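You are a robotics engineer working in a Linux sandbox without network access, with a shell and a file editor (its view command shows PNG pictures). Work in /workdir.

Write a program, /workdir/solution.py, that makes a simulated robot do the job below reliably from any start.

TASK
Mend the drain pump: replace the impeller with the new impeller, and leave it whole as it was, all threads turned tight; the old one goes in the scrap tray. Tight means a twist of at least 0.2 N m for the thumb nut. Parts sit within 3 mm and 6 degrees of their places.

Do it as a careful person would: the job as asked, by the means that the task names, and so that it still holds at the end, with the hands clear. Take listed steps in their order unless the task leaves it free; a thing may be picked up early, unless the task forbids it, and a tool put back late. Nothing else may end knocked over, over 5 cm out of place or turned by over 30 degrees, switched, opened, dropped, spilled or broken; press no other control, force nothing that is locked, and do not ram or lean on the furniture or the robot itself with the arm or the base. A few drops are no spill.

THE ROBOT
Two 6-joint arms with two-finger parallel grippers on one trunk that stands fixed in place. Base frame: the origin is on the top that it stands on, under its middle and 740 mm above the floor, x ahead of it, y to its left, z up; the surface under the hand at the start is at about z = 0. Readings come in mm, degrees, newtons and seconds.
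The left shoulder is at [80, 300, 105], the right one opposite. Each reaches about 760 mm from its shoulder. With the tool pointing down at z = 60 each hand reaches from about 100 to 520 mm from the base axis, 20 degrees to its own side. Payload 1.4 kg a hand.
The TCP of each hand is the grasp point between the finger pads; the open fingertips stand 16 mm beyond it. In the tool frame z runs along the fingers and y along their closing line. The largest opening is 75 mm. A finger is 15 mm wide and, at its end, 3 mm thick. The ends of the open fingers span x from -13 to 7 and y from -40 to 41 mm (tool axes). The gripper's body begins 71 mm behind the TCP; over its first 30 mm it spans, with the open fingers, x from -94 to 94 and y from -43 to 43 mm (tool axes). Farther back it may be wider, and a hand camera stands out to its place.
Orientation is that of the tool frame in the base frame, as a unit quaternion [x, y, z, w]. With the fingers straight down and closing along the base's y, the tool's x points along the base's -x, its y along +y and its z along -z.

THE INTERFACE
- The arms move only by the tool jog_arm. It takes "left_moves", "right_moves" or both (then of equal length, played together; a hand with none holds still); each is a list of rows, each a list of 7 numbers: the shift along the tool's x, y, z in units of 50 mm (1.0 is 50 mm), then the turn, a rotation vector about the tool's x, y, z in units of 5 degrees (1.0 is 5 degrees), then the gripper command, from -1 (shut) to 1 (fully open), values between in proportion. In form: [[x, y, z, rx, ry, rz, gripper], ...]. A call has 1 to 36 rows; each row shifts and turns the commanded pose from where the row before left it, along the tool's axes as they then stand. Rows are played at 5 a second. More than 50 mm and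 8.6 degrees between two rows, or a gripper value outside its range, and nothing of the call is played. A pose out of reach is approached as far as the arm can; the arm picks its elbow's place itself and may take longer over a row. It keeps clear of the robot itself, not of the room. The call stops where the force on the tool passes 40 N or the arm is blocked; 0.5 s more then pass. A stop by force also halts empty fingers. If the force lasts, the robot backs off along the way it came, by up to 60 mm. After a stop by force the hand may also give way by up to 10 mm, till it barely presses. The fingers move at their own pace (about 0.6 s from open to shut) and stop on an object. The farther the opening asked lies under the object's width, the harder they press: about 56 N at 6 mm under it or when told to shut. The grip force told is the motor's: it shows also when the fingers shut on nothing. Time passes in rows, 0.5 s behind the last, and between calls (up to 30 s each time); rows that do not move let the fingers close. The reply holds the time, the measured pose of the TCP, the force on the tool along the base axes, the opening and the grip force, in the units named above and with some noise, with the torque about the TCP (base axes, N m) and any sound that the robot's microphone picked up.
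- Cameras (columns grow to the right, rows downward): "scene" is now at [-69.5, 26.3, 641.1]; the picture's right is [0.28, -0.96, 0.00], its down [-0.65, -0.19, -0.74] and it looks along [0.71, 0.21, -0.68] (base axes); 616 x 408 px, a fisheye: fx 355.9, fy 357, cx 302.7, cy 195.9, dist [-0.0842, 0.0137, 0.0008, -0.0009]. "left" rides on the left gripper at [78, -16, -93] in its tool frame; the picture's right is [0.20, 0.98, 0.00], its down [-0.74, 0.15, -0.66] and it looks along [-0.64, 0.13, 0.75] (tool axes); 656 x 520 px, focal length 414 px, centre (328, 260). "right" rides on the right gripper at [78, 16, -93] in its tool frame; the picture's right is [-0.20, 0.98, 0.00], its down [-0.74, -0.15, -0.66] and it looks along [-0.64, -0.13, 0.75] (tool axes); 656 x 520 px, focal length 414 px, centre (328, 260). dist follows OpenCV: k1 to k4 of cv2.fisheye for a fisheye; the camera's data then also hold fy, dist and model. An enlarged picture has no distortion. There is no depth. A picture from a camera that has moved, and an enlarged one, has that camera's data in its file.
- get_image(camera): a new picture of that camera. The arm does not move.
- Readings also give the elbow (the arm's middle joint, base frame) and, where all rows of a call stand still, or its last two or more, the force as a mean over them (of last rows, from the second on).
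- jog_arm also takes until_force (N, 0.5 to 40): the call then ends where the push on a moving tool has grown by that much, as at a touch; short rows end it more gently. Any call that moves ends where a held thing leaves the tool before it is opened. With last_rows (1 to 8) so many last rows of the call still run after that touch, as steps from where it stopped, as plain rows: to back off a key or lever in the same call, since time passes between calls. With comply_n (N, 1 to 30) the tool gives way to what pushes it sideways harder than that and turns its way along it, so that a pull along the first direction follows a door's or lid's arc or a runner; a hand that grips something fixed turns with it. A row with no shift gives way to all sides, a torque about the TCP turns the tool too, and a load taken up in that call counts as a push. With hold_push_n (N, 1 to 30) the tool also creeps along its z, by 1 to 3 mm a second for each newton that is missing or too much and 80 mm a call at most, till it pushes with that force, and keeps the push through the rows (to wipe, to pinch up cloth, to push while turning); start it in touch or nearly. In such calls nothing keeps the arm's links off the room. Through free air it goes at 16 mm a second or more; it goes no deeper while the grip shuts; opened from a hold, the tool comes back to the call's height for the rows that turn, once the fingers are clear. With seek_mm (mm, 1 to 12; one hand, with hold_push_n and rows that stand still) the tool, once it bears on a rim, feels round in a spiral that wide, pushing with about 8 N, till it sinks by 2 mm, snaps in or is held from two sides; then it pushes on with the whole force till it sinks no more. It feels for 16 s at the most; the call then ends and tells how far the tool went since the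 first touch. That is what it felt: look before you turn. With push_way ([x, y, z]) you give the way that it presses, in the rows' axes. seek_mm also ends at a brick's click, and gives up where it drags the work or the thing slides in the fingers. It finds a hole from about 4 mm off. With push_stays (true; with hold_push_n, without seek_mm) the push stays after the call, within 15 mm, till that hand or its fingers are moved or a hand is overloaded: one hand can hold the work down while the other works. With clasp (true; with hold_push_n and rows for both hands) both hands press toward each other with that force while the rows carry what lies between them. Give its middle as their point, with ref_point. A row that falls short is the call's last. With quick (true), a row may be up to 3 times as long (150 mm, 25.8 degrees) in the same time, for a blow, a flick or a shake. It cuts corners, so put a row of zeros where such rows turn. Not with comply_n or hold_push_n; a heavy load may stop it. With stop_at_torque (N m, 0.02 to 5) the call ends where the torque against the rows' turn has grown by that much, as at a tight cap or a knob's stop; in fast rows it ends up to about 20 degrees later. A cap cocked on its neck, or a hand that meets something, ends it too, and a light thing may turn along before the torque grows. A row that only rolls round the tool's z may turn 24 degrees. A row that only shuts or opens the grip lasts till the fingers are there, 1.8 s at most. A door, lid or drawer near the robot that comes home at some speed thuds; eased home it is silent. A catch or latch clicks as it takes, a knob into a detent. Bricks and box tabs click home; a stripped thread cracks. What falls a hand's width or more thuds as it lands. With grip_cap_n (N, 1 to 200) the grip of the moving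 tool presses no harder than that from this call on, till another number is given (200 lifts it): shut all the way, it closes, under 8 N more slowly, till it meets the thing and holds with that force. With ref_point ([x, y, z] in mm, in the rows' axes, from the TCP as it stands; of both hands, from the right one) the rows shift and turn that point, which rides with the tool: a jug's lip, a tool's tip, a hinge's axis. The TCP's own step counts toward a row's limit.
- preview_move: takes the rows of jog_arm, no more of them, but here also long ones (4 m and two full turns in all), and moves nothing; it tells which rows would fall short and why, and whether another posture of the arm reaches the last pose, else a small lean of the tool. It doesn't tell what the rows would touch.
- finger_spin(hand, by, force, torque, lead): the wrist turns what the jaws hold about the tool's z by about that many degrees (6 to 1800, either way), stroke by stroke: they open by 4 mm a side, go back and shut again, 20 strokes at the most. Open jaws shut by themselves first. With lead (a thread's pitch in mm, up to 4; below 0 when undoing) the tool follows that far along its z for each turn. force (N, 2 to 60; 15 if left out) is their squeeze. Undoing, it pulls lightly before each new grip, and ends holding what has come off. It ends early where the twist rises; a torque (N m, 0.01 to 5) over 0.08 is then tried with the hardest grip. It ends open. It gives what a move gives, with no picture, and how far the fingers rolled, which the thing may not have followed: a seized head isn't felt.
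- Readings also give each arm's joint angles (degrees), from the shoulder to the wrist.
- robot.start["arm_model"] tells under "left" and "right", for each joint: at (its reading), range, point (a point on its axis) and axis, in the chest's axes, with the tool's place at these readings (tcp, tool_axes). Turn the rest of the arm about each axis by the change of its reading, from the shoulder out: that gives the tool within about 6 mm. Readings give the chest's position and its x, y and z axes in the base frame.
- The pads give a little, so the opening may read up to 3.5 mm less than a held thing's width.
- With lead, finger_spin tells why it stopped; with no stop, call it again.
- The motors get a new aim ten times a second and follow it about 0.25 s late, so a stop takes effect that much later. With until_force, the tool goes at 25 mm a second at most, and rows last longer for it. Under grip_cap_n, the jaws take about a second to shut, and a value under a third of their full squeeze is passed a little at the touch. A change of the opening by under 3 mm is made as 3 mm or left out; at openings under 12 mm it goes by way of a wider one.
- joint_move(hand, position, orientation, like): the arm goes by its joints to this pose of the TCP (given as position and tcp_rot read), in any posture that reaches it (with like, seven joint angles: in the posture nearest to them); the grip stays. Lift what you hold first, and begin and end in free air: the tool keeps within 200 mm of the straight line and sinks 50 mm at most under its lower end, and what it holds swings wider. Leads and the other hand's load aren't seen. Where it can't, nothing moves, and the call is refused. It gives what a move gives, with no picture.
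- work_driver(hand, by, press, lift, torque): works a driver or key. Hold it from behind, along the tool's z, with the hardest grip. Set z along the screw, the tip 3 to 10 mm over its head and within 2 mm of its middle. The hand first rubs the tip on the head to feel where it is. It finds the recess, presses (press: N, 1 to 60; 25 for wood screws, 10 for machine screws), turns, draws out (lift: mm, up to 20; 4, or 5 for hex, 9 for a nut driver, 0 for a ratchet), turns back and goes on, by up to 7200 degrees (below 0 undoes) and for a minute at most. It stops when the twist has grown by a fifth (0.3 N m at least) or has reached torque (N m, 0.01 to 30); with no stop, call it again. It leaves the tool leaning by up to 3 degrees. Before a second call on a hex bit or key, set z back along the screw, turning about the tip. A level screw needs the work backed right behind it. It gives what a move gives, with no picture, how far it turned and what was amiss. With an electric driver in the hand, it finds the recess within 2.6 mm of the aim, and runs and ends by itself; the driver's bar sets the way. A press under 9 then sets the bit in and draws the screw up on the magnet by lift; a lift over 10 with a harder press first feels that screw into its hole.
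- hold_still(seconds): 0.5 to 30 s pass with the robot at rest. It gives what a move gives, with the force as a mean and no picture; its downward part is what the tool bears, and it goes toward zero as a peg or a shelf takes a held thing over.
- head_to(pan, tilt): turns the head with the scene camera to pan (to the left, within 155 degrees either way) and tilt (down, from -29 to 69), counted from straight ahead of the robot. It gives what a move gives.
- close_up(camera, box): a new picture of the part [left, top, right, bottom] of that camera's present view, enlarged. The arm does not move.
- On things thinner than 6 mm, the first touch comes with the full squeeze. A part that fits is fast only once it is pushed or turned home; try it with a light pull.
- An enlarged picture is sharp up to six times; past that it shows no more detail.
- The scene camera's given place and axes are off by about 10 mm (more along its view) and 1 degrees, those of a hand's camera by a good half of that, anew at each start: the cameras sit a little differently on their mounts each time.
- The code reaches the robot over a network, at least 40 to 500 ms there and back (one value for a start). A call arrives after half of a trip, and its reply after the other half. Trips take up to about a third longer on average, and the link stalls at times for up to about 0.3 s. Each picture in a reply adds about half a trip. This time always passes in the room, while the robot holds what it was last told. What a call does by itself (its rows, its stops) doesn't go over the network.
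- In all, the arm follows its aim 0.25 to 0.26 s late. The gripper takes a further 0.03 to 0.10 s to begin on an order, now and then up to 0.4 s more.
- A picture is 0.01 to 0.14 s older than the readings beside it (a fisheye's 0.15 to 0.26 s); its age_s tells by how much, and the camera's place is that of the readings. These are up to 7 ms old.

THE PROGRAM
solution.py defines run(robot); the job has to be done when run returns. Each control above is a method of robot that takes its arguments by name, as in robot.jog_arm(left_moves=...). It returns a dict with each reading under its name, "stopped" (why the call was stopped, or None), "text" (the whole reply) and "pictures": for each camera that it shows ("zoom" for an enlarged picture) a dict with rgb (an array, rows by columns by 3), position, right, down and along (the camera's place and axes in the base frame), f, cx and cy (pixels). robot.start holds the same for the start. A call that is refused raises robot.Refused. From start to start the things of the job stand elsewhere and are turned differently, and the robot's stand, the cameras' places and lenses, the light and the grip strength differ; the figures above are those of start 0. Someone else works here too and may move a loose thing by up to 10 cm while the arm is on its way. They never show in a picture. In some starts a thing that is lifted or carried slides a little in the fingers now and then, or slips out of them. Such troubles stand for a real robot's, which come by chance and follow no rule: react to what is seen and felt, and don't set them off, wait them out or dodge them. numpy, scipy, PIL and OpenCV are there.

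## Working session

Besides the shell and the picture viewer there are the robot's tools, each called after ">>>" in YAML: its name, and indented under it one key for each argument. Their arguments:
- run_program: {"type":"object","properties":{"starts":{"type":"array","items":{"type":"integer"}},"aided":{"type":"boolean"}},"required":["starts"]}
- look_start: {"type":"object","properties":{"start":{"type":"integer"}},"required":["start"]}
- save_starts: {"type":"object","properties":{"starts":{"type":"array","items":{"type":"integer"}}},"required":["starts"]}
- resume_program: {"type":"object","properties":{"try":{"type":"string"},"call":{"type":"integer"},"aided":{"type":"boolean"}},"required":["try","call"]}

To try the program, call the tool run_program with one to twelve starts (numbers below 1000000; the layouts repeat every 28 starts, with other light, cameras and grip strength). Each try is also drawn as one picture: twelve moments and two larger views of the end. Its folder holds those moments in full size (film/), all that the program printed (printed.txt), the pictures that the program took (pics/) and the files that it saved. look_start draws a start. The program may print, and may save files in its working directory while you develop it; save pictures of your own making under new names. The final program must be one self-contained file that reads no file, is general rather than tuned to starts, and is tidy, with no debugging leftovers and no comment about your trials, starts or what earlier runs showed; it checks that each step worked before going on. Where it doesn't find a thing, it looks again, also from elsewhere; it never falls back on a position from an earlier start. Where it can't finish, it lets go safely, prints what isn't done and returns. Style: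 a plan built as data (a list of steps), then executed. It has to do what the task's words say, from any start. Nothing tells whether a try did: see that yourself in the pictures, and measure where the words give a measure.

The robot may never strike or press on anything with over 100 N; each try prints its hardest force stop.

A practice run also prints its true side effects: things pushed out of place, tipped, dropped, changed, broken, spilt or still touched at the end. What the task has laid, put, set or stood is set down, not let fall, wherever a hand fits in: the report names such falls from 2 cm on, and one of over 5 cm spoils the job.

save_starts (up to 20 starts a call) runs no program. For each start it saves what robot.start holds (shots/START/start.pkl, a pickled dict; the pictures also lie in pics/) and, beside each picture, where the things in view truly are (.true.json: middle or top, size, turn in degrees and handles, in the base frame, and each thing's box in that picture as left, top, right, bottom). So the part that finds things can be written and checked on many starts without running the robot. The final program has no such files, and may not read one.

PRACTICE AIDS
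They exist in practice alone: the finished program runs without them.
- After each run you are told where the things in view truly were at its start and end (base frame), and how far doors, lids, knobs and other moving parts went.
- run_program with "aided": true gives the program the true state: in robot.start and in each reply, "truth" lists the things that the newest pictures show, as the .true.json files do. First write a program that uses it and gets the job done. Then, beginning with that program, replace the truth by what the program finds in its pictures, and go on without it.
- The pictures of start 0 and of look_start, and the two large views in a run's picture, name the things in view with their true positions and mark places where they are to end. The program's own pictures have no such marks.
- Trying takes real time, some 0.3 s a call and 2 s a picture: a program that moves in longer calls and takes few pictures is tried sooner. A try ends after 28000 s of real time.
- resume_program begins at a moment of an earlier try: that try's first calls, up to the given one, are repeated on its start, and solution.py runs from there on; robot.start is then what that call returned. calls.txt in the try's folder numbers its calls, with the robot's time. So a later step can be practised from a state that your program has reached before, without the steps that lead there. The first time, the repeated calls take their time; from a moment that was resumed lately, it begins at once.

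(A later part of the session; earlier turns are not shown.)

```bash
cd /workdir && cat src/30_vision.py src/40_arm.py
```

```text
# ------------------------------------------------ fitting shapes to pictures

Edges = namedtuple('Edges', 'points pixels normals weights')
Fit = namedtuple('Fit', 'pose cov score count')
POOR_IN_SHADING = 'black', 'orange', 'red'
EDGE_GAP, REACHES = 3.5, (10, 8, 6, 4, 3, 2)  # pixels
SEEN, FOUND, SURELY_FOUND = .5, .6, .75  # scores of a fit


class Picture:
    """A picture without distortion. Poses given to it are in its camera's frame."""

    def __init__(self, data, scale=1):
        self.rgb = cv2.resize(data['rgb'], None, fx=scale, fy=scale, interpolation=cv2.INTER_AREA)
        self.f, self.centre = data['f'] * scale, np.array([data['cx'], data['cy']]) * scale - .5
        self.size = np.array(self.rgb.shape[1::-1])
        U, _, V = np.linalg.svd(np.c_[data['right'], data['down'], data['along']])
        self.camera = frame(U @ V, data['position'])
        self.hidden = np.zeros(self.rgb.shape[:2], np.uint8)
        root = np.sqrt(cv2.GaussianBlur(self.rgb.astype(np.float32), (0, 0), .7) + 8)
        grey = root.mean(2, keepdims=True)
        self.tones = np.concatenate([grey, 1.2 * (root - grey)], 2)
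        self.ridge_maps = None

    def project(self, points):
        return points[..., :2] / np.maximum(points[..., 2:], 1) * self.f + self.centre

    def rays(self, pixels):
        return np.c_[(pixels - self.centre) / self.f, np.ones(len(pixels))]

    def hide(self, points, margin):
        """Leave the hull of these points out of all fits."""
        hull = cv2.convexHull(self.project(points).clip(-5000, 5000).astype(np.int32))
        cv2.fillConvexPoly(self.hidden, hull, 1)
        cv2.polylines(self.hidden, [hull], True, 1, 2 * margin)

    def shows(self, pixels):
        inside = ((pixels > 4) & (pixels < self.size - 5)).all(1)
        u, v = pixels[inside].round().astype(int).T
        inside[inside] = self.hidden[v, u] == 0
        return inside

    def cast(self, bodies, pixels):
        """Depth, solid's number and face normal of the first thing under each pixel."""
        rays = self.rays(pixels)
        depth, which, normal = np.full(len(rays), 1e9), np.full(len(rays), -1), np.zeros((len(rays), 3))
        for k, (solid, T) in enumerate((s, T) for shape, T in bodies for s in shape):
            R = T[:3, :3] @ solid.R
            o, d = -(act(T, solid.centre) @ R) / solid.half, rays @ R / solid.half
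            d[abs(d) < 1e-12] = 1e-12
            a, b = (-1 - o) / d, (1 - o) / d
            near, far = np.minimum(a, b), np.maximum(a, b)
            if solid.round:
                A, B = d[:, 0] ** 2 + d[:, 1] ** 2, d[:, :2] @ o[:2]
                D = B * B - A * (o[:2] @ o[:2] - 1)
                root = np.sqrt(np.maximum(D, 0))
                near[:, 0] = near[:, 1] = np.where(D > 0, (-B - root) / A, 1e9)
                far[:, 0] = far[:, 1] = (root - B) / A
            t = near.max(1)
            hit = np.flatnonzero((t < far.min(1)) & (t > 0) & (t < depth))
            face = near[hit].argmax(1)
            n = np.eye(3)[face] * -np.sign(d[hit])
            if solid.round:
                n = np.where(face[:, None] < 2, (o + t[hit, None] * d[hit]) * [1, 1, 0], n)
            depth[hit], which[hit], normal[hit] = t[hit], k, n @ R.T
        return depth, which, normal

    def across(self, T, points, tangents):
        """Pixels and edge normals of points, and whether their edge is seen from its side."""
        seen = act(T, points)
        pixels = self.project(seen)
        step = self.project(act(T, points + .1 * tangents)) - pixels
        length, depth = norm(step, 1) + 1e-9, seen[:, 2]
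        return pixels, step[:, ::-1] * [1, -1] / length[:, None], (depth > 20) & (length * depth > .02 * self.f)

    def edges(self, shape, T, others=()):
        """The edges of a shape that should show, every few pixels."""
        step = EDGE_GAP * norm(act(T, shape[0].centre)) / self.f
        lines = [outline(solid, inv(T)[:3, 3], step) for solid in shape]
        points, tangents = (np.vstack(part) for part in zip(*lines))
        owner = np.repeat(np.arange(len(shape)), [len(p) for p, _ in lines])
        pixels, normals, ok = self.across(T, points, tangents)
        ok &= self.shows(pixels)
        points, owner, pixels, normals = points[ok], owner[ok], pixels[ok], normals[ok]
        bodies = [(shape, T), *others]
        beside = pixels + np.array([-2.5, -.3, .3, 2.5])[:, None, None] * normals
        depth, which, face = self.cast(bodies, beside.reshape(-1, 2))
        depth, which, face = depth.reshape(4, -1), which.reshape(4, -1), face.reshape(4, -1, 3)
        colour = np.array([s.colour for body in bodies for s in body[0]] + [''])[which]
        crease = ((face[:-1] * face[1:]).sum(2) < .6) & (which[:-1] >= 0) & (which[1:] >= 0) & (colour[1:] != 'red')
        contrast = colour[:-1] != colour[1:]
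        ok = (which[1:3] == owner).any(0) & (depth[1:3].min(0) > act(T, points)[:, 2] - 2.5)
        ok &= ~(crease | contrast)[::2].any(0)
        ok &= contrast[1] | ((crease[1] | (abs(depth[1] - depth[2]) > 4)) & ~np.isin(colour[1], POOR_IN_SHADING))
        return Edges(points[ok], pixels[ok], normals[ok], np.where(contrast[1], 1, .5)[ok])

    def match(self, edges, reach):
        """For each edge point the nearest strong change of tone across it, and its strength."""
        steps = np.arange(-reach - 2, reach + 2.01, .5)
        along, profile = edges.normals[:, ::-1] * [1, -1], 0
        for k in (-1.2, 0, 1.2):
            at = ((edges.pixels + k * along)[:, None] + steps[:, None] * edges.normals[:, None]).astype(np.float32)
            profile = profile + cv2.remap(self.tones, at, None, cv2.INTER_LINEAR, borderMode=cv2.BORDER_REPLICATE) / 3
        change, steps = norm(profile[:, 4:] - profile[:, :-4], 2), steps[3:-3]
        before, here, after = change[:, :-2], change[:, 1:-1], change[:, 2:]
        merit = ((here >= after) & (here > before)) * np.minimum(here, 2) * np.exp(-.5 * (steps / (.8 * reach)) ** 2)
        best = np.arange(len(merit)), merit.argmax(1)
        a, b, c = before[best], here[best], after[best]
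        offset = steps[best[1]] + .25 * np.clip((a - c) / np.minimum(a - 2 * b + c, -1e-6), -1, 1)
        return edges.pixels + offset[:, None] * edges.normals, (merit[best] > 0) * np.clip((b - .25) / .75, 0, 1)

    def support(self, edges, chance=.45):
        """How many pixels' length of the edges the picture bears out, beyond the share that chance would."""
        if not len(edges.points):
            return 0
        goals, strength = self.match(edges, 3)
        return EDGE_GAP * (strength * (norm(goals - edges.pixels, 1) < 2) - chance) @ edges.weights

    def ridges(self):
        """Half-size maps of edge strength, for eight directions."""
        if self.ridge_maps is None:
            soft = cv2.GaussianBlur(self.tones, (0, 0), 1.2)
            gx, gy = cv2.Sobel(soft, -1, 1, 0) / 8, cv2.Sobel(soft, -1, 0, 1) / 8
            maps = []
            for angle in np.arange(8) * np.pi / 8:
                c, s = np.float32([np.cos(angle), np.sin(angle)])
                m = np.clip(norm(gx * c + gy * s, 2) - 1.5 * norm(gy * c - gx * s, 2), 0, .35) * (self.hidden == 0)
                m = cv2.GaussianBlur(cv2.dilate(m, np.ones((3, 3))), (0, 0), 1.5)[::2, ::2]
                maps.append(m - .7 * cv2.blur(m, (15, 15)))
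            self.ridge_maps = np.array(maps)
        return self.ridge_maps

    def slide(self, edges, T, reach, scales):
        """Votes and poses, got by sliding and scaling the edges over the picture."""
        k, pad = int(reach / 2), 40
        maps = np.pad(self.ridges(), ((0, 0), (k + pad, k + pad), (k + pad, k + pad)))
        way = np.round(np.arctan2(edges.normals[:, 1], edges.normals[:, 0]) / np.pi * 8).astype(int) % 8
        middle = act(T, edges.points.mean(0))
        for scale in scales:
            scaled = frame(p=middle * (1 / scale - 1)) @ T
            at = (self.project(act(scaled, edges.points)) / 2).round().astype(int) + pad
            at = at.clip(0, np.array(maps.shape[:0:-1]) - 2 * k - 1)
            votes = sum(w * maps[a, v:v + 2 * k + 1, u:u + 2 * k + 1] for (u, v), a, w in zip(at, way, edges.weights))
            v, u = np.unravel_index(votes.argmax(), votes.shape)
            step = np.array([u - k, v - k]) * 2 * middle[2] / scale / self.f
            yield votes.max() / np.sqrt(edges.weights.sum()), shift(*step) @ scaled

    def refine(self, edges_at, expected, cov, T, reaches=REACHES):
        """Pull a pose onto the picture's edges; cov tells how far it may be from the expected one."""
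        trust = np.linalg.inv(cov)
        for reach in reaches:
            edges = edges_at(T)
            if len(edges.points) < 12:
                return Fit(expected, cov, 0, 0)
            goals, strength = self.match(edges, reach)
            strength = strength * edges.weights
            for _ in range(4):
                seen = act(T, edges.points)
                miss = ((goals - self.project(seen)) * edges.normals).sum(1)
                slope = np.c_[edges.normals, -(edges.normals * seen[:, :2]).sum(1) / seen[:, 2]]
                slope = slope * (self.f / seen[:, 2:]) @ T[:3, :3]
                J = np.c_[slope, np.radians(np.cross(edges.points, slope))]
                w = strength / (1 + (miss / max(.6, reach / 3)) ** 2) ** 2 / 3
                H = J.T @ (J * w[:, None]) + trust
                T = T @ twist(np.linalg.solve(H, J.T @ (w * miss) - trust @ untwist(inv(expected) @ T)))
        return Fit(T, np.linalg.inv(H), (strength * (abs(miss) < 1)).sum() / edges.weights.sum(), len(miss))

    def fit(self, edges_at, expected, cov, wide=0, scales=(.89, .925, .96, 1, 1.04, 1.08, 1.12), turns=(np.eye(3),)):
        """The best pose near the expected one, or within so many pixels of it at one of these turns."""
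        slid = []
        for guess in [expected @ frame(turn) for turn in turns if wide]:
            edges = edges_at(guess)
            if len(edges.points) >= 12:
                slid += [(votes, guess, T) for votes, T in self.slide(edges, guess, wide, scales)]
        starts = [(0, expected, expected), *sorted(slid, key=lambda start: -start[0])[:4]]
        return best_fit(self.refine(edges_at, guess, cov, T) for _, guess, T in starts)


def best_fit(fits):
    return max(fits, key=lambda fit: fit.score)


def outline(solid, eye, step):
    """Points and tangents on a solid's edges and silhouettes."""
    points, tangents = [], []

    def line(through, axis):
        n = max(1, int(2 * solid.half[axis] / step))
        row = np.tile(np.array(through, float), (n, 1))
        row[:, axis] = (np.arange(n) + .5) / n * 2 - 1
        points.append(row)
        tangents.append(np.tile(np.eye(3)[axis], (n, 1)))

    if solid.round:
        a = np.linspace(0, 2 * np.pi, max(10, int(2 * np.pi * solid.half[0] / step)), endpoint=False)
        for end in both(1):
            points.append(np.c_[np.cos(a), np.sin(a), np.full(len(a), end)])
            tangents.append(np.c_[-np.sin(a), np.cos(a), 0 * a])
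        x, y, _ = (eye - solid.centre) @ solid.R / solid.half
        if np.hypot(x, y) > 1:
            for a in np.arctan2(y, x) + np.array(both(np.arccos(1 / np.hypot(x, y)))):
                line((np.cos(a), np.sin(a), 0), 2)
    else:
        for axis in range(3):
            for u in both(1):
                for v in both(1):
                    line(np.insert([u, v], axis, 0), axis)
    return np.vstack(points) * solid.half @ solid.R.T + solid.centre, np.vstack(tangents) @ solid.R.T


def finger_edges(picture, T, width):
    """The silhouettes of both fingers, as their own camera sees them."""
    points, tangents = [], []
    for side in both(1):
        for line in FINGER_EDGES:
            line = (line + [0, width / 2, 0]) * [1, side, 1]
            for a, b in zip(line[:-1], line[1:]):
                n = int(abs(a[2] - b[2]) / 1.5)
                points.append(a + (np.arange(n)[:, None] + .5) / n * (b - a))
                tangents.append(np.tile((b - a) / norm(b - a), (n, 1)))
    points = np.vstack(points)
    pixels, normals, ok = picture.across(T, points, np.vstack(tangents))
    ok &= picture.shows(pixels) & ((points[:, 0] > 0) | (np.sign(points[:, 1]) * inv(T)[1, 3] < width / 2 - 6))
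    return Edges(points[ok], pixels[ok], normals[ok], np.ones(ok.sum()))


def hide_gripper(picture, T, width):
    tip = [[5.4, 0, 17], [-7, 0, 17], [5.4, 3, 17], [5.4, 7.5, -8], [5.4, 0, -8], [-29, 1, -8]]
    root = [[5.4, 7.5, -8], [5.4, 0, -8], [-29, 1, -8], [5.5, 26, -52], [5.5, 26, -70], [5.5, 2, -70], [-78, 4, -60]]
    for side in both(1):
        for hull in (tip, root):
            picture.hide(act(T, (np.array(hull) + [0, width / 2, 0]) * [1, side, 1]), 4)
    picture.hide(act(T, [[x, y, z] for x in (-100, 4) for y in both(62) for z in (-57, -75)]), 4)


def spread(*deviations):
    return np.diag(np.square(np.array(deviations, float)))


# --------------------------------------------------------------------- arms

OPEN = 75
STIFFNESS = np.radians([80, 80, 80, 10, 10, 10])  # N m a degree
FRICTION = np.array([.3, .6, .55, .6, .5, .4])  # how far a joint stays behind its aim
PLAY = np.array([.13, 0, 0, .03, .07, .03])  # how far a link stays behind its motor


class Arm:
    """One soft arm. Its true joint angles are its readings plus offsets that its camera keeps up to date."""

    def __init__(self, robot, side):
        self.robot, self.side, self.opening = robot, side, OPEN
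        self.offsets, self.doubt = np.zeros(6), spread(1.2, 1.5, 1.5, 2.5, 2, 2.5)
        self.q, self.play, self.heard, self.dead_ends = None, np.zeros(6), '', []
        self.note(robot.start)
        self.command = forward(side, self.q)
        self.mount = inv(self.command) @ Picture(robot.start['pictures'][side]).camera
        self.eye = self.mount

    def note(self, reply):
        R = Rotation.from_quat(reply[self.side + '_tcp_rot']).as_matrix()
        q = inverse(self.side, frame(R, reply[self.side + '_position']))
        if self.q is not None:
            play = np.clip(self.play + q - self.q, -PLAY, PLAY)
            self.offsets, self.play = self.offsets + self.play - play, play
            self.doubt = self.doubt + spread(.5, .6, .6, .7, .6, .7) * min(1, .03 + norm(q - self.q) / 40)
        self.q, self.width, self.angles = q, reply[self.side + '_width'], list(reply[self.side + '_joint angles'])
        self.moment = np.array(reply[self.side + '_moment'])
        self.heard += str(reply.get('heard', ''))
        return reply

    @property
    def pose(self):
        return forward(self.side, self.q + self.offsets)

    def joints(self, T):
        """The readings at which the tool truly has this pose."""
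        return inverse(self.side, T) - self.offsets

    def slopes(self):
        """How the tool shifts and turns, along the base's axes, with each joint."""
        R, T = self.pose[:3, :3], self.pose
        steps = [untwist(inv(T) @ forward(self.side, self.q + self.offsets + .01 * e)) / .01 for e in np.eye(6)]
        return np.array([np.r_[R @ step[:3], R @ step[3:]] for step in steps]).T

    def rows(self, aims, mm=45, degrees=8.3):
        rows, grip = [], float(np.clip(self.opening / OPEN * 2 - 1, -1, 1))
        for aim in aims:
            for T in between(self.command, aim, mm, degrees):
                rows.append([*(untwist(inv(self.command) @ T) / [50, 50, 50, 5, 5, 5]).tolist(), grip])
                self.command = T
        return rows

    def jog(self, rows, **options):
        """Play rows. Returns False if a torque that was watched for cut them short."""
        for i in range(0, len(rows), 36):
            reply = self.note(self.robot.jog_arm(**{self.side + '_moves': rows[i:i + 36]}, **options))
            if reply['stopped']:
                self.resume_command()
                if 'torque grew' in reply['stopped']:
                    return False
                raise Trouble(reply['stopped'])
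            if 'out of reach' in reply['text']:
                self.resume_command()
                self.dead_ends.append(self.q)
                raise Trouble(f'the {self.side} arm cannot go on this way')
        return True

    def aim(self, q):
        return forward(self.side, np.clip(q, LIMITS[:, 0] + .3, LIMITS[:, 1] - .3))

    def follow(self, path, wait=0, **options):
        """Go through joint readings, leading each joint by what its friction holds back."""
        aims = [self.aim(q + FRICTION * np.clip((q - last) / .35, -1, 1)) for last, q in zip([self.q, *path], path)]
        sizes = (60, 25) if options.get('quick') else ()
        return self.jog(self.rows([self.command] * wait + aims, *sizes), **options)

    def line(self, T, mm=15):
        """Move the tool straight to a pose, by so many mm a row."""
        self.follow([self.joints(P) for P in between(self.pose, T, mm)])

    def miss(self, T):
        """How far the tool's place and heading are from a pose, by parts and in all."""
        miss = np.r_[(T - self.pose)[:3, 3], wrap(heading(T) - heading(self.pose))]
        return miss, norm(miss * [1, 1, .4, .7])

    def nudge(self, T, mm):
        """Correct a small miss to within so many mm. Friction holds the joints that are not needed."""
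        used, lead = [0, 1, 3, 5], np.zeros(6)
        for _ in range(4):
            miss, far = self.miss(T)
            if far < mm:
                break
            step = np.zeros(6)
            step[used] = np.linalg.solve(self.slopes()[[0, 1, 2, 5]][:, used], miss)
            way = np.sign(step) * (abs(step) > np.array([.11, .3, 1, .13, 1, .8]) * mm)
            lead = np.where(way == np.sign(lead), lead + way * .15, .7 * way * FRICTION)
            self.jog(self.rows([self.aim(self.q + step + lead)]))

    def raised(self, T, mm):
        """A pose, raised by the shoulder alone; along that way the tool does not stray."""
        return forward(self.side, inverse(self.side, T) + np.eye(6)[1] * mm / self.slopes()[2, 1])

    def lower(self, T, beyond=20):
        """Go down toward a pose until the tool stays behind its aim. Returns its height over the pose."""
        aim, lags = self.pose[2, 3] - T[2, 3], [3]
        while aim > -beyond and lags[-1] < np.median(lags) + 4:
            aim -= 10 if aim > 16 and len(lags) > 3 else 4
            self.follow([self.joints(shift(z=aim) @ T)])
            lags.append(self.pose[2, 3] - T[2, 3] - aim)
        return self.pose[2, 3] - T[2, 3]

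    def pull(self, most):
        """Aim ever higher, by so many mm at most. Tells whether the tool came along."""
        start = self.pose
        for aim in range(9, most + 1, 5):
            self.follow([self.joints(shift(z=aim) @ start)])
            if self.pose[2, 3] - start[2, 3] > aim / 3:
                return True
        self.relax()
        return False

    def press(self, T, force):
        """Bear straight down with so many newtons on something that holds the tool at this pose."""
        torques = -force * np.degrees(self.slopes()[2]) / 1000
        self.jog(self.rows([self.aim(self.joints(T) + torques / STIFFNESS)], 6, 2))

    def relax(self):
        """Stop pressing on whatever the tool touches."""
        self.jog(self.rows([self.aim(self.q)]))

    def fingers(self, opening):
        self.opening = opening
        self.jog(self.rows([self.command]))

    def grip(self, thing):
        self.fingers(0 if thing.tipped else thing.grasp.width - 10)
        if thing.tipped:
            thing.grasp = thing.grasp._replace(width=max(self.width, 10))
        if not self.holds(thing):
            raise Trouble(f'the fingers did not get hold of the {thing.name}')

    def holds(self, thing):
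        return -5 < self.width - thing.grasp.width < 4

    def resume_command(self):
        """Make the commanded pose known: rows only tell how it changes, their sum drifts, and a stop moves it."""
        self.command = self.aim(self.q)
        self.note(self.robot.joint_move(
            hand=self.side, like=self.angles, position=self.command[:3, 3].tolist(),
            orientation=Rotation.from_matrix(self.command[:3, :3]).as_quat().tolist()))

    def look(self, lens=np.asarray):
        data = self.robot.get_image(camera=self.side)['pictures'][self.side]
        picture = Picture(dict(data, rgb=lens(data['rgb'])))
        picture.camera = self.pose @ self.eye
        hide_gripper(picture, inv(self.eye), self.width)
        return picture

    def find_eye(self):
        """Measure where the camera sits on the hand, from the fingers in its picture."""
        picture = Picture(self.robot.get_image(camera=self.side)['pictures'][self.side])
        fit = picture.fit(lambda T: finger_edges(picture, T, self.width), inv(self.mount),
                          spread(8, 8, 8, .4, .4, .4), 70, np.arange(.84, 1.19, .03))
        if fit.score > .7:
            self.eye = inv(fit.pose)
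        return fit.score > .7

    def sight(self, picture, shape, place, others, wide, slack):
        """Correct the joint offsets by a shape, and its place as far as slack allows. Returns the fit and the place."""
        def view(offsets):
            return inv(forward(self.side, self.q + offsets) @ self.eye) @ place
        expected = view(self.offsets)
        J = np.array([untwist(inv(expected) @ view(self.offsets + .01 * e)) / .01 for e in np.eye(6)]).T
        prior = J @ self.doubt @ J.T + slack
        edges_at = partial(picture.edges, shape, others=others)
        fit = picture.fit(edges_at, expected, prior)
        if fit.score < SURELY_FOUND:
            fit = picture.fit(edges_at, expected, prior, wide)
        if fit.score < SURELY_FOUND:
            fit = best_fit([fit, picture.refine(edges_at, expected, prior, fit.pose, (20, 15, *REACHES))])
        if fit.score > SEEN:
            place = place @ twist(slack @ np.linalg.solve(prior, untwist(inv(expected) @ fit.pose)))
            picture.camera = place @ inv(fit.pose)
            self.offsets = inverse(self.side, picture.camera @ inv(self.eye)) - self.q
            gain = np.linalg.solve(prior, J @ self.doubt).T
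            self.doubt = self.doubt - gain @ (prior - fit.cov) @ gain.T
        return fit, place
```

```bash
cd /workdir && cat src/50_things.py src/60_bench.py
```

```text
# ------------------------------------------------------------------- things

# The height of the fingertips over a thing's foot, its width there, the opening to come with,
# the tool's headings from which it can be held, and how far the arm may strain to pull it off.
Grasp = namedtuple('Grasp', 'tips width opening turns pull')
ALL_ROUND = range(0, 360, 10)

# Where a part belongs on the pump, how far over that place it meets its stud or shaft,
# how far over it it comes to rest, and whether it has to be pressed home from there.
Seat = namedtuple('Seat', 'pose meets stays pressed')
HOME, NEARLY_HOME = 2.5, 3.8

# The angles by which a thing may be tipped after a fall, and the height and width of the part to take it by then.
Falls = namedtuple('Falls', 'angles middle width')

# The patch of colour that gives a thing away, and a lens through which its outline shows best.
Cue = namedtuple('Cue', 'rgb height radius alone lens', defaults=[1.6, np.asarray])


def log_colour(rgb):
    """Brightness, red over green and blue over green."""
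    return np.log(np.add(rgb, 12.)) @ [[1 / 3, 1, 0], [1 / 3, -1, -1], [1 / 3, 0, 1]]


def likeness(rgb, colour):
    """How near each pixel is to a colour. Glare is pale but smooth, so a pale colour needs detail as well."""
    tones, wanted = log_colour(rgb), log_colour(colour)
    vivid = norm(wanted[1:])
    like = np.exp(-np.square((tones - wanted) / [.7, *[.13 + .3 * vivid] * 2]).sum(2))
    fine, coarse = (cv2.GaussianBlur(tones[..., 0], (0, 0), size) for size in (.8, 2))
    return like if vivid > .2 else like * np.clip(20 * cv2.GaussianBlur(abs(fine - coarse), (0, 0), 2), .15, 1)


def only_red(rgb):
    return np.uint8(255 * np.clip(5 * log_colour(rgb)[..., [1, 1, 1]] - 1.6, 0, 1))


def without_print(rgb):
    return cv2.morphologyEx(rgb, cv2.MORPH_CLOSE, np.ones((21, 21)))


class Thing:
    """A thing that stands on the table, sits on the pump or is held by an arm."""

    def __init__(self, name, shape, cue, period=360, grasp=None, seat=None, spout=None, falls=None):
        self.name, self.cue, self.seat, self.spout, self.falls = name, cue, seat, spout, falls
        self.upright, self.radius = (shape, period, grasp), abs(bounds(shape)[:2]).max()
        self.on = self.at = self.last_seen = None
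        self.not_at = []
        self.tip(0)

    def tip(self, angle):
        """Describe the thing as tipped by an angle about the y of its frame, which lies level under it."""
        (shape, self.period, self.grasp), lie = self.upright, np.eye(4)
        if angle:
            lie = frame(ry(angle)) @ shift(z=-self.falls.middle)
            height, width = -bounds(moved(shape, lie))[2, 0], self.falls.width
            lie = shift(z=height) @ lie
            self.period, self.grasp = 360, Grasp(max(height - 8, 1.5), width, width + 17, (0, 180), 14)
        if self.on:
            self.at = self.at @ self.lie @ inv(lie)
        self.tipped, self.lie, self.shape = angle, lie, moved(shape, lie)
        self.box = bounds(self.shape)

    def put(self, at, on=None):
        self.at, self.on = at, on

    def lose(self):
        self.last_seen = self.pose
        self.put(None)
        self.tip(0)

    def refute(self):
        self.not_at.append(self.pose)
        self.lose()

    @property
    def tips(self):
        """The angles by which the thing may be tipped; once it was lost, it may have fallen."""
        return (0, *self.falls.angles) if self.falls and self.last_seen is not None else (0,)

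    @property
    def pose(self):
        return self.on.pose @ self.at if self.on else self.at

    @property
    def rise(self):
        """How high a part on the pump sits over its seat."""
        return self.at[2, 3] - self.seat.pose[2, 3]

    @property
    def in_place(self):
        """Whether it sits on the pump, as low as it can be put."""
        return isinstance(self.on, Thing) and self.rise < (1 if self.seat.pressed else self.seat.stays + NEARLY_HOME)

    def tool(self, yaw, tilt):
        """The tool's pose for holding the thing, in the thing's frame."""
        T = pointing_down((0, 0, 0), yaw, tilt)
        pad, tip = act(T, (-4, 0, 12)), act(T, [(5.4, 0, 18), (-7, 0, 18)])[:, 2].min()
        return shift(-pad[0], -pad[1], self.grasp.tips - tip) @ T

    def balls(self):
        """Points all over the thing's box, in the frame of what carries it."""
        grid = list(product(*(np.linspace(low, high, 3) for low, high in self.box)))
        return np.c_[act(self.at, grid), np.zeros(len(grid))]


def the_things():
    blue, white = (20, 45, 97), (140, 145, 145)
    nut = partial(Thing, shape=NUT, cue=Cue((100, 72, 16), 10, 12), period=10,
                  grasp=Grasp(4.5, 25.4, 42, ALL_ROUND, 14), falls=Falls((44, 90, 180), 10.2, 25.4))
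    rotor = partial(Thing, period=60, grasp=Grasp(13.5, 14.4, 32, ALL_ROUND, 60),
                    seat=Seat(shift(z=64), 15, 3.5, True), falls=Falls((106, 127, 180), 6, 37.8))
    housing = partial(Thing, grasp=Grasp(7, 55.5, OPEN, (0, 180), 40))
    things = [
        Thing('pump', BASE, Cue(blue, 115, 28)),
        Thing('scrap tray', TRAY, Cue((100, 26, 28), 10, 45, lens=only_red), 180),
        Thing('leaflet', LEAFLET, Cue(white, 100, 150, 0, without_print), 120),
        rotor('new impeller', impeller('white'), Cue(white, 10, 17)),
        rotor('old impeller', impeller('brown'), Cue((95, 75, 50), 10, 17)),
        housing('volute', VOLUTE, Cue((115, 120, 125), 22, 28), seat=Seat(shift(z=65), 73, 0, False), spout=VOLUTE[2]),
        housing('lint chamber', CHAMBER, Cue(blue, 22, 28), seat=Seat(shift(z=95), 43, 0, False), spout=CHAMBER[2]),
        nut('first thumb nut', seat=Seat(shift(-STUD, 0, 125), 13, 5.5, False)),
        nut('second thumb nut', seat=Seat(shift(STUD, 0, 125), 13, 5.5, False))]
    return {thing.name: thing for thing in things}


# -------------------------------------------------------------- looking round

class View:
    """A whole picture of any camera, in which to look for things on the table."""

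    def __init__(self, robot, name, pose=None):
        self.robot, self.name = robot, name
        self.data = robot.get_image(camera=name)['pictures'][name]
        self.camera = Picture(self.data).camera if pose is None else pose
        self.size = np.array(self.data['rgb'].shape[1::-1])

    def pixels(self, points):
        data, p = self.data, act(inv(self.camera), points)
        off = norm(p[..., :2], -1) + 1e-9
        angle = np.minimum(np.arctan2(off, p[..., 2]), 1.3)
        far = angle * np.polyval([*data['dist'][::-1], 1], angle ** 2) if 'dist' in data else np.tan(angle)
        return p[..., :2] * (far / off)[..., None] * [data['f'], data.get('fy', data['f'])] + [data['cx'], data['cy']]

    def spots(self, cue, known):
        """The places, likeliest first, where a colour stands out; known solids count little, grazing sights not."""
        covered = np.zeros(self.size[::-1], np.uint8)
        for solid in known:
            hull = cv2.convexHull(self.pixels(outline(solid, self.camera[:3, 3], 20)[0]).astype(np.int32))
            cv2.fillConvexPoly(covered, hull, 1)
        like = likeness(self.data['rgb'], cue.rgb) * (1 - .85 * cv2.dilate(covered, np.ones((13, 13))))
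        step = max(cue.radius / 5, 3)
        x, y = np.meshgrid(np.arange(-350, 600, step), np.arange(-600, 600, step))
        points = np.dstack([x, y, np.full_like(x, cue.height)])
        like = cv2.remap(like.astype(np.float32), self.pixels(points).astype(np.float32) - .5, None, cv2.INTER_LINEAR)
        like *= self.camera[2, 3] - cue.height > .35 * norm(points - self.camera[:3, 3], 2)
        patch, around = (cv2.GaussianBlur(like, (0, 0), size * cue.radius / step, borderType=cv2.BORDER_CONSTANT)
                         for size in (.6, 1.8))
        merit = patch - cue.alone * around
        peaks = (merit == cv2.dilate(merit, np.ones((7, 7)))) & (merit > .015)
        return points[peaks][np.argsort(-merit[peaks])]

    def close_up(self, point, radius):
        half = min(radius / norm(point - self.camera[:3, 3]) * self.data['f'], self.size.min() / 2)
        middle = self.pixels(point).clip(half, self.size - half)
        box = [int(value) for value in (*(middle - half), *(middle + half))]
        return self.robot.close_up(camera=self.name, box=box)['pictures']['zoom']

    def examine(self, data, thing, shape, spot, known):
        """The score and the place of a shape that stands on the table near a spot, by a close-up of that."""
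        data, eye = dict(data, rgb=thing.cue.lens(data['rgb'])), self.camera[:3, 3]
        others, away = [(known, inv(self.camera))], spot - eye
        place = standing(spot, np.degrees(np.arctan2(away[1], away[0])) - 90)
        rough = Picture(data, min(1, 70 * norm(away) / thing.radius / data['f']))
        half_turn = thing.period / 2
        for picture, reach, scales, turns in (
                (rough, min(40 + thing.cue.radius, 1.5 * thing.radius), (1,), np.arange(-half_turn, half_turn, 10)),
                (Picture(data), 8 + thing.radius / 8, (.975, 1, 1.025), np.arange(0, half_turn + 1, 90))):
            fit = picture.fit(lambda T: picture.edges(shape, T, others), inv(self.camera) @ place,
                              spread(25, 25, 20, 1.5, 1.5, 10), reach * picture.f / norm(away), scales, map(rz, turns))
            T = self.camera @ fit.pose
            place = standing(eye + (T[:3, 3] - eye) * eye[2] / (eye[2] - T[2, 3]), heading(T))
        if thing.falls:
            # A wrong side up can fit as well as the right one, but explains less of the picture.
            borne_out = picture.support(picture.edges(shape, fit.pose, others), .35) * norm(away) / picture.f
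            return .35 + borne_out / (13 * thing.radius), place
        in_sight = fit.count / max(len(picture.edges(shape, fit.pose).points), 80)
        return fit.score * min(in_sight / .6, 1), place


# ------------------------------------------------- the bench, and ways over it

OVER_TABLE, OVER_PUMP = 55, STUD_TOP + 12
TILTS = -25, -15, -5, 5, 10, 15, 20, 25, 30, 35
TILT_ENDS = -33, 41  # beyond these the hand meets the table
TOO_NEAR, WELL_CLEAR = 4, 20
LEAFLET_DOUBT = 12


def cramp(room):
    """What it costs to work with so many mm of room."""
    return np.exp(-max(room, TOO_NEAR) / 8) + (room < TOO_NEAR) * (10 + min(TOO_NEAR - room, 50) / 10)


def cheapest_grasp(thing, options):
    """The best of the options, each led by its cost. With none, a thing on the table has to be looked for anew."""
    if options:
        return min(options, key=lambda option: option[0])[1:]
    if not thing.on:
        thing.refute()
    raise Trouble(f'no hand can get at the {thing.name}')


class Bench:
    """What is known of the arms and the things, and the planning that goes by it."""

    def __init__(self, robot):
        self.robot, self.things = robot, the_things()
        self.arms = [Arm(robot, side) for side in SIDE]
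        self.pump, self.head_error = self.things['pump'], np.eye(4)
        self.setbacks, self.chance = 0, np.random.default_rng(0)
        self.table_end = max(arm.pose[0, 3] for arm in self.arms)
        for part in self.things.values():
            if part.seat and part.name != 'new impeller':
                part.put(part.seat.pose, self.pump)

    def other(self, arm):
        return self.arms[arm is self.arms[0]]

    def carried(self, carrier):
        return [thing for thing in self.things.values() if thing.on is carrier]

    def whole(self, thing, without=None):
        """A thing's shape with the parts that sit on it."""
        return sum((moved(part.shape, part.at) for part in self.carried(thing) if part is not without), thing.shape)

    def solids(self, without=None):
        return [solid for thing in self.carried(None) if thing.at is not None and thing is not without
                for solid in moved(self.whole(thing, without), thing.at)]

    def whim(self):
        """A random cost, so that a choice that led to a setback isn't simply made again."""
        return .3 * self.setbacks * self.chance.random()

    def clearance(self, arm, opening, solids, floor, other_q, load=()):
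        """A function of an arm's readings: how far it is from the robot and from the solids that top a floor."""
        leaflet = self.things['leaflet']
        if leaflet.at is not None:
            solids = solids + moved(grown(LEAFLET[:1], LEAFLET_DOUBT), leaflet.at)
        hand = np.vstack([hand_balls(arm.side, round(opening)), *(thing.balls() for thing in load)])
        robot = Obstacles(STAND + arm_solids(self.other(arm).side, other_q))
        room = Obstacles([rod('table', 2000, -200, -100), *(s for s in solids if bounds([s])[2, 1] > floor)])

        def clear(q):
            balls, joints = arm_balls(arm.side, q, hand)
            own = min(robot.gaps(balls).min(), Obstacles([strut(*joints[:2], 47)]).gaps(balls[:len(hand)]).min())
            # The arm keeps clear of the robot by itself, so a little too near to that is still worth a try.
            return min(TOO_NEAR + max(own, own / 4), room.gaps(arm_balls(arm.side, q + arm.offsets, hand)[0]).min())
        return clear

    def way_clearance(self, arm, other_q):
        solids = [rod('table', 2000, -100, 35), *self.solids()]
        if self.pump.at is not None:
            solids += moved([block('studs', both(STUD + 8), both(28), (0, STUD_TOP))], self.pump.at)
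        return self.clearance(arm, max(arm.opening, arm.width), solids, 34, other_q, self.carried(arm))

    def resting(self, arm):
        """Readings that put an arm out of the way."""
        clear = self.way_clearance(arm, self.other(arm).q)
        swings = SIDE[arm.side] * np.array([30, 45, 15, 60, 0])
        options = [inverse(arm.side, pointing_down(arm_root(arm.side) + rz(a) @ [190, 0, 45], a, 10)) for a in swings]
        return max(options, key=lambda q: min(clear(q), 1.5 * WELL_CLEAR))

    def over_pump(self, place):
        return (abs(act(inv(self.pump.at), place[:3, 3])[:2]) < [75, 50]).all()

    def lift(self, place):
        """How far a thing has to rise from a place before it can travel."""
        return (OVER_PUMP if self.over_pump(place) else OVER_TABLE) - place[2, 3]

    def room_at(self, arm, thing, place, heights=None):
        """A function of the tool's pose on a thing: the room for coming down to it at this place."""
        floor = place[2, 3] + max(thing.grasp.tips + 1, 6.5)
        clear = self.clearance(arm, thing.grasp.opening, self.solids(thing), floor, self.resting(self.other(arm)))

        def room(tool):
            path = [arm.joints(shift(z=z) @ place @ tool) for z in heights or np.linspace(0, self.lift(place), 3)]
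            free = min([4 * (min(map(joint_room, path)) - 2.5),
                        *(abs(q - end).max() / 2 - 4 for q in path for end in arm.dead_ends)])
            return free if free < 0 else min(free, *map(clear, path))
        return room

    def choose_grasp(self, thing, goal, spins):
        """The arm and the tool's pose that best take a thing and, if it can be done, also bring it to its goal."""
        options = []
        for arm in self.arms:
            here, there = self.room_at(arm, thing, thing.pose), spins and self.room_at(arm, thing, goal)
            far = sum(norm((T[:3, 3] - arm_root(arm.side))[:2]) ** 2 for T in (thing.pose, goal)) / 1e6
            for tilt in TILTS:
                arriving = lru_cache(None)(lambda yaw: cramp(there(thing.tool(yaw, tilt))))
                for yaw in thing.grasp.turns:
                    tool = thing.tool(yaw, tilt)
                    room = here(tool)
                    if room > TOO_NEAR / 2:
                        cost = 2 * cramp(room) + min((arriving((yaw + spin) % 360) for spin in spins), default=0)
                        cost += far + ((tilt - 12) / 45) ** 2 + (arm.joints(thing.pose @ tool)[5] / 400) ** 2
                        options.append((cost + self.whim(), arm, tool))
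        return cheapest_grasp(thing, options)

    def choose_righting(self, thing):
        """How to take a fallen thing: the arm, the tool's pose, the fingers' skew, and how far it can be turned back.

        Fingers that close askew to the axis of its fall can only bring it into the open.
        """
        options, tilts = [], np.linspace(*TILT_ENDS, 5)
        for arm in self.arms:
            here = self.room_at(arm, thing, thing.pose)
            for skew, (yaw, end), tilt in product(range(0, 180, 18), zip((180, 0), TILT_ENDS), tilts):
                tool, square = thing.tool(yaw + skew, tilt), skew == 0 or thing.tipped == 180
                room, turn = here(tool), square * min(thing.tipped, abs(end - tilt))
                if room > TOO_NEAR / 2:
                    cost = 2 * cramp(room) - turn / 15 - square + (skew % 90 > 0) / 3 + (tilt / 100) ** 2
                    options.append((cost + self.whim(), arm, tool, skew, turn))
        return cheapest_grasp(thing, options)

    def choose_spin(self, thing, goal, spins):
        """The room for bringing a held thing to its goal, and the goal's best turn for that."""
        room, arm = self.room_at(thing.on, thing, goal), thing.on
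        options = [(room(frame(rz(spin)) @ inv(thing.at)), goal @ frame(rz(spin))) for spin in spins]
        return min(options, key=lambda o: cramp(o[0]) + (arm.joints(o[1] @ inv(thing.at))[5] / 400) ** 2 + self.whim())

    def choose_spot(self, thing, near, arms):
        """A free place on the table for a held thing, not far from a point, and handy for these arms."""
        grid = product(np.arange(110, self.table_end - 25, 20), range(-390, 391, 20))
        spots = np.array([(x, y, 8, thing.radius) for x, y in grid])
        free = Obstacles(self.solids(thing) + STAND).gaps(spots)
        reaches = np.array([norm(spots[:, :2] - arm_root(arm.side)[:2], 1) for arm in arms])
        costs = norm(spots[:, :2] - near[:2], 1) + 6 * np.maximum((140 if thing.tipped else 60) - free, 0)
        costs += 3 * np.maximum(abs(reaches - 280) - 80, 0).sum(0) + 1000 * (free < 10)
        best = np.inf, None
        for i in np.argsort(costs)[::3]:
            if costs[i] < best[0]:
                room, place = self.choose_spin(thing, standing(spots[i]), range(0, 360, 30))
                best = min(best, (costs[i] + 600 * cramp(room), place), key=lambda option: option[0])
        return best[1]

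    def choose_strokes(self, nut):
        """The arm and tilt that turn a nut over the widest range of headings, that range, and one to come with."""
        options, seat = [], self.pump.at @ nut.seat.pose
        for arm, tilt in product(self.arms, (5, 10, 15)):
            turning, coming = self.room_at(arm, nut, seat, [2]), self.room_at(arm, nut, seat)
            way = act(inv(seat), arm_root(arm.side))
            yaws = np.degrees(np.arctan2(-way[1], -way[0])) + np.arange(-105, 106, 7.5)
            good = np.array([turning(nut.tool(yaw, tilt)) > 8 + 3 * (self.setbacks % 3) for yaw in yaws])
            run = max(np.split(yaws, np.flatnonzero(np.diff(good)) + 1)[int(not good[0])::2], key=len, default=[0])
            room, entry = max((coming(nut.tool(yaw, tilt)), yaw) for yaw in run[::2])
            if run[-1] - run[0] >= 45 and room > TOO_NEAR:
                merit = run[-1] - run[0] - 2 * abs(tilt - 10) - norm(way[:2]) / 5
                options.append((merit, arm, tilt, run[0], run[-1], entry))
        if not options:
            raise Trouble(f'no hand can turn the {nut.name}')
        return max(options, key=lambda option: option[0])[1:]

    def choose_lookout(self, arm, point):
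        """Readings at which an arm's camera looks at a point from a safe distance, or None."""
        clear = self.way_clearance(arm, self.resting(self.other(arm)))
        poses = [pointing_down([*point[:2], z] - rz(yaw) @ [far, 0, 0], yaw, tilt)
                 for yaw in range(0, 360, 15) for far, tilt in ((150, 10), (210, 10), (210, 25)) for z in (140, 170)]
        options = [(min(room, 50) - abs(q - arm.q).max() / 10 + 30 * self.whim(), q) for q in map(arm.joints, poses)
                   if joint_room(q) > 4 and abs(q[0]) < 100 and (room := clear(q)) > WELL_CLEAR]
        return max(options, key=lambda option: option[0])[1] if options else None

    def route(self, arm, goal):
        """The corners of an arm's way to a goal, well clear of everything once it is away from both ends."""
        clear, start = self.way_clearance(arm, self.other(arm).q), arm.q
        ends = [(q, clear(q) - 2) for q in (start, goal)]

        def free(a, b):
            steps = joint_steps(a, b, 2)
            return all(clear(q) >= min(WELL_CLEAR, *(room + abs(q - end).max() / 2 for end, room in ends))
                       for q in steps[::5] + steps)

        def length(vias):
            return sum(norm((b - a) * [2, 2, 2, 1, 1, .5]) for a, b in zip([start, *vias], [*vias, goal]))

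        if free(start, goal):
            return [goal]
        sizes = np.outer(np.linspace(4, 30, 200 * (1 + self.setbacks)), [1, 1, 1, 1, .2, 1])
        vias = [self.chance.normal(start + (goal - start) * self.chance.choice([0, .5, 1]), size) for size in sizes]
        vias = sorted((q for q in vias if joint_room(q) > 3 and clear(q) > WELL_CLEAR), key=lambda q: length([q]))
        firsts, lasts = [], []
        for q in vias:
            leaves, arrives = free(start, q), free(q, goal)
            if leaves and arrives:
                return [q, goal]
            firsts += [q] * leaves
            lasts += [q] * arrives
        for a, b in sorted(product(firsts, lasts), key=length)[:300]:
            if free(a, b):
                return [a, b, goal]
        raise Trouble(f'the {arm.side} arm has no clear way')
```

```bash
cd /workdir && cat src/70_scout.py src/80_plan.py
```

```text
# --------------------------------------------------------- moving and seeing

HEAD_VIEWS = (0, 60), (55, 55), (-55, 55), (0, 38), (125, 64), (-125, 64)


class Scout(Bench):
    """Moves the arms over the bench, and keeps track of the things on it."""

    def way(self, arm, goal):
        """Readings, one for each row, that take an arm to a goal; it goes slower with a load."""
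        corners, pace = [arm.q, *self.route(arm, goal)], 3 if self.carried(arm) else 5
        return [q for a, b in zip(corners, corners[1:]) for q in joint_steps(a, b, pace)]

    def swing(self, arm, goal):
        arm.follow(self.way(arm, goal))

    def rest(self, arm):
        goal = self.resting(arm)
        if abs(goal - arm.q).max() > 5:
            self.swing(arm, goal)

    def travel(self, arm, aim):
        """Bring a tool to the pose that aim() gives, with a last look before it gets over the pump."""
        self.rest(self.other(arm))
        way = np.array(self.way(arm, arm.joints(aim())))
        far = [i for i, q in enumerate(way) if norm((forward(arm.side, q + arm.offsets) - aim())[:3, 3]) > 50]
        if far and self.over_pump(aim()):
            arm.follow(way[:far[-1] + 1])
            self.gauge(arm, 50)
            way = way[far[-1] + 1:] + arm.joints(aim()) - way[-1]
        arm.follow(way)
        arm.resume_command()

    def hover(self, arm, thing, tool):
        """Bring open fingers over a thing."""
        arm.opening = thing.grasp.opening
        self.travel(arm, lambda: shift(z=self.lift(thing.pose)) @ thing.pose @ tool)

    def head_views(self):
        for pan, tilt in HEAD_VIEWS:
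            self.robot.head_to(pan=pan, tilt=tilt)
            view = View(self.robot, 'scene')
            view.camera = self.head_error @ view.camera
            yield view

    def hand_views(self, points):
        for point in points:
            for arm in sorted(self.arms, key=lambda arm: norm(arm_root(arm.side) - point)):
                arm.opening = arm.opening if self.carried(arm) else OPEN
                q = self.choose_lookout(arm, point)
                if q is not None:
                    self.rest(self.other(arm))
                    self.swing(arm, q)
                    yield View(self.robot, arm.side, arm.pose @ arm.eye)

    def all_views(self, near):
        if near is not None:
            arm = min(self.arms, key=lambda arm: norm((arm.pose - near)[:3, 3]))
            yield View(self.robot, arm.side, arm.pose @ arm.eye)
            yield from self.hand_views([near[:3, 3]])
        for arm in self.arms:
            self.rest(arm)
        yield from self.head_views()
        yield from self.hand_views(act(self.pump.at, [(0, 100, 0), (0, -100, 0), (130, 0, 0), (-130, 0, 0)]))
        yield from self.hand_views([np.array([x, y, 0]) for x, y in product((150, 350), (-400, -200, 200, 400))])

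    def search(self, things, views, easing=0):
        """Look for things whose place isn't known till each shows well; each view eases what that takes."""
        scores, enough = {thing: FOUND for thing in things if thing.at is None}, SURELY_FOUND
        while min(scores.values(), default=1) <= enough and (view := next(views, None)):
            arms = [solid for arm in self.arms if arm.side != view.name for solid in arm_solids(arm.side, arm.q)]
            robot = [MAST, *grown(arms, -14)]
            for thing, score in scores.items():
                if score <= enough:
                    scores[thing] = self.search_view(thing, view, self.solids(thing) + robot, score)
            enough = max(enough - easing, FOUND)

    def search_view(self, thing, view, known, best):
        """Place a thing where it shows best in a view, if that beats the best score so far. Returns the new best."""
        tipped = thing.tipped
        for spot in view.spots(thing.cue, known)[:4]:
            data = view.close_up(spot, thing.radius + 40 + thing.cue.radius)
            for angle in thing.tips:
                thing.tip(angle)
                score, place = view.examine(data, thing, self.whole(thing), spot, known)
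                refuted = view.name == 'scene' and any(norm((place - T)[:3, 3]) < 15 for T in thing.not_at)
                if score > best and not refuted:
                    best, tipped = score, angle
                    thing.put(place)
            if best > SURELY_FOUND:
                break
        thing.tip(tipped)
        return best

    def find(self, thing):
        """Make sure that a thing's place is known."""
        if thing.at is None and thing.last_seen is not None and self.over_pump(thing.last_seen):
            self.search_seat(thing)
        self.search([thing], self.all_views(thing.last_seen), .04)
        if thing.at is None:
            raise Trouble(f'the {thing.name} is nowhere to be seen')

    def search_seat(self, part):
        """See whether a part that got away over the pump sits on it."""
        part.put(shift(z=part.seat.stays / 2) @ part.seat.pose, self.pump)
        try:
            arm, tool = self.choose_grasp(part, part.pose, ())
            self.hover(arm, part, tool)
            if not self.check_seat(arm, arm.look(), part, 50):
                part.put(None)
        except (Trouble, self.robot.Refused):
            part.put(None)
            raise

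    def others(self, picture, *shown):
        return [(thing.shape, inv(picture.camera) @ thing.pose)
                for thing in self.things.values() if thing.at is not None and thing not in shown]

    def see(self, arm, picture, thing, wide, slack=0, without=None):
        """Sight a thing on the table with its parts; it may be so many pixels or mm from its place."""
        parts = [part for part in self.carried(thing) if part is not without]
        fit, thing.at = arm.sight(picture, self.whole(thing, without), thing.at, self.others(picture, thing, *parts),
                                  wide, spread(slack, slack, 0, 0, 0, slack / 3))
        return fit.score > SEEN

    def faces_back(self, picture, thing):
        """Tells whether a housing's spout shows on the side opposite to where it is expected."""
        poses = [inv(picture.camera) @ thing.pose @ frame(rz(turn)) for turn in (0, 180)]
        ahead, back = (picture.support(picture.edges([thing.spout], T, [(thing.shape, T)])) for T in poses)
        return back > ahead + 52

    def measure(self, picture, thing, cov, loose_cov, turns):
        """The score and the pose of a thing in the frame of what carries it. It may have shifted or turned."""
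        others, expected = self.others(picture, thing), inv(picture.camera) @ thing.pose
        fit = partial(picture.fit, partial(picture.edges, thing.shape, others=others), expected)
        best = fit(cov)
        for enough, *search in (SURELY_FOUND, 40, (.96, 1, 1.04), turns), (SEEN, 70):
            if best.score < enough:
                shifted = fit(loose_cov, *search)
                best = shifted if shifted.score > best.score + .05 else best
        return best.score, inv(thing.on.pose) @ picture.camera @ best.pose

    def measure_grip(self, thing, picture):
        """Measure how a held thing sits in the fingers, where it may roll and pivot. Tells whether it shows there."""
        pivots = Rotation.from_rotvec(np.outer(range(-12, 13, 4), thing.at[1, :3]), degrees=True).as_matrix()
        turns = [pivot @ rz(roll) for pivot in pivots for roll in range(-28, 29, 4) if abs(roll) <= thing.period / 2]
        score, at = self.measure(picture, thing, spread(2, 2, 2, 1, 1, 1), spread(4, 4, 4, 3, 3, 3), turns)
        if score > SEEN:
            thing.at = at
        return score > SEEN

    def check_grip(self, thing, picture):
        if not thing.on.holds(thing) or not self.measure_grip(thing, picture):
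            raise Trouble(f'the {thing.name} is not in the fingers as it should be')

    def gauge(self, arm, wide=30):
        """Sight the pump, and measure what the arm holds in the same picture. Tells whether the pump was seen."""
        picture = arm.look()
        seen = self.see(arm, picture, self.pump, wide)
        for thing in self.carried(arm):
            self.check_grip(thing, picture)
        return seen

    def check_seat(self, arm, picture, part, wide):
        """Measure how a part sits on the pump: an impeller's heading, or else the height. Tells whether it is there."""
        if not self.see(arm, picture, self.pump, wide, without=part):
            raise Trouble('the pump is not seen')
        turns = map(rz, range(-30, 30, 10) if part.seat.pressed else [0])
        score, at = self.measure(picture, part, spread(.8, .8, 2, .3, .3, 3), spread(1, 1, 6, 1, 1, 4), turns)
        if score > SEEN and part.seat.pressed:
            part.at = frame(rz(heading(at)), part.at[:3, 3])
        elif score > SEEN:
            rise = at[2, 3] - part.seat.pose[2, 3]
            part.at = shift(z=max(rise, 0) if part.seat.stays or rise > HOME else 0) @ part.seat.pose
        return score > SEEN

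    def sight_again(self, arm, thing, wide=30, slack=0):
        """Sight a thing on the table or a part on the pump; if it's gone, forget its place."""
        picture = arm.look(thing.cue.lens)
        if thing.on is self.pump:
            there = self.check_seat(arm, picture, thing, wide)
        else:
            there = self.see(arm, picture, thing, wide, slack)
        if not there:
            thing.refute()
            raise Trouble(f'the {thing.name} is not where it was')
        if thing.spout and not thing.on and self.faces_back(picture, thing):
            thing.at = thing.at @ frame(rz(180))
            raise Trouble(f'the {thing.name} faces the other way')


# ------------------------------------------------------------------ the plan

PLAN = [
    (Mechanic.look_round, 'pump', 'scrap tray', 'leaflet', 'new impeller'),
    (Mechanic.get_bearings,),
    (Mechanic.find, 'scrap tray'),
    (Mechanic.find, 'new impeller'),
    (Mechanic.unscrew, 'first thumb nut'),
    (Mechanic.set_aside, 'first thumb nut'),
    (Mechanic.unscrew, 'second thumb nut'),
    (Mechanic.set_aside, 'second thumb nut'),
    (Mechanic.set_aside, 'lint chamber'),
    (Mechanic.set_aside, 'volute'),
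    (Mechanic.scrap, 'old impeller', 'scrap tray'),
    (Mechanic.fit, 'new impeller'),
    (Mechanic.fit, 'volute'),
    (Mechanic.fit, 'lint chamber'),
    (Mechanic.run_down, 'first thumb nut'),
    (Mechanic.run_down, 'second thumb nut'),
    (Mechanic.tighten, 'second thumb nut'),
    (Mechanic.tighten, 'first thumb nut'),
    (Mechanic.clear_hands,)]
TRIES = 12


def in_words(step):
    action, *names = step
    return f"{action.__name__.replace('_', ' ')} {', '.join(names)}".strip()


def attempt(mechanic, step):
    """Do a step, with fresh tries after trouble. Tells whether it worked."""
    action, *names = step
    for arm in mechanic.arms:
        arm.dead_ends.clear()
    for setbacks in range(TRIES):
        mechanic.setbacks = setbacks
        try:
            if setbacks:
                mechanic.recover()
            action(mechanic, *(mechanic.things[name] for name in names))
            return True
        except (Trouble, mechanic.robot.Refused) as trouble:
            print(f'{in_words(step)}: {trouble}')
    return False


def run(robot):
    mechanic = Mechanic(robot)
    for done, step in enumerate(PLAN):
        if not attempt(mechanic, step):
            attempt(mechanic, (Mechanic.recover,))
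            attempt(mechanic, PLAN[-1])
            print('Not done:', '; '.join(map(in_words, PLAN[done:-1])))
            return
    print('The pump has its new impeller and is closed tight; the old one is in the scrap tray.')
```

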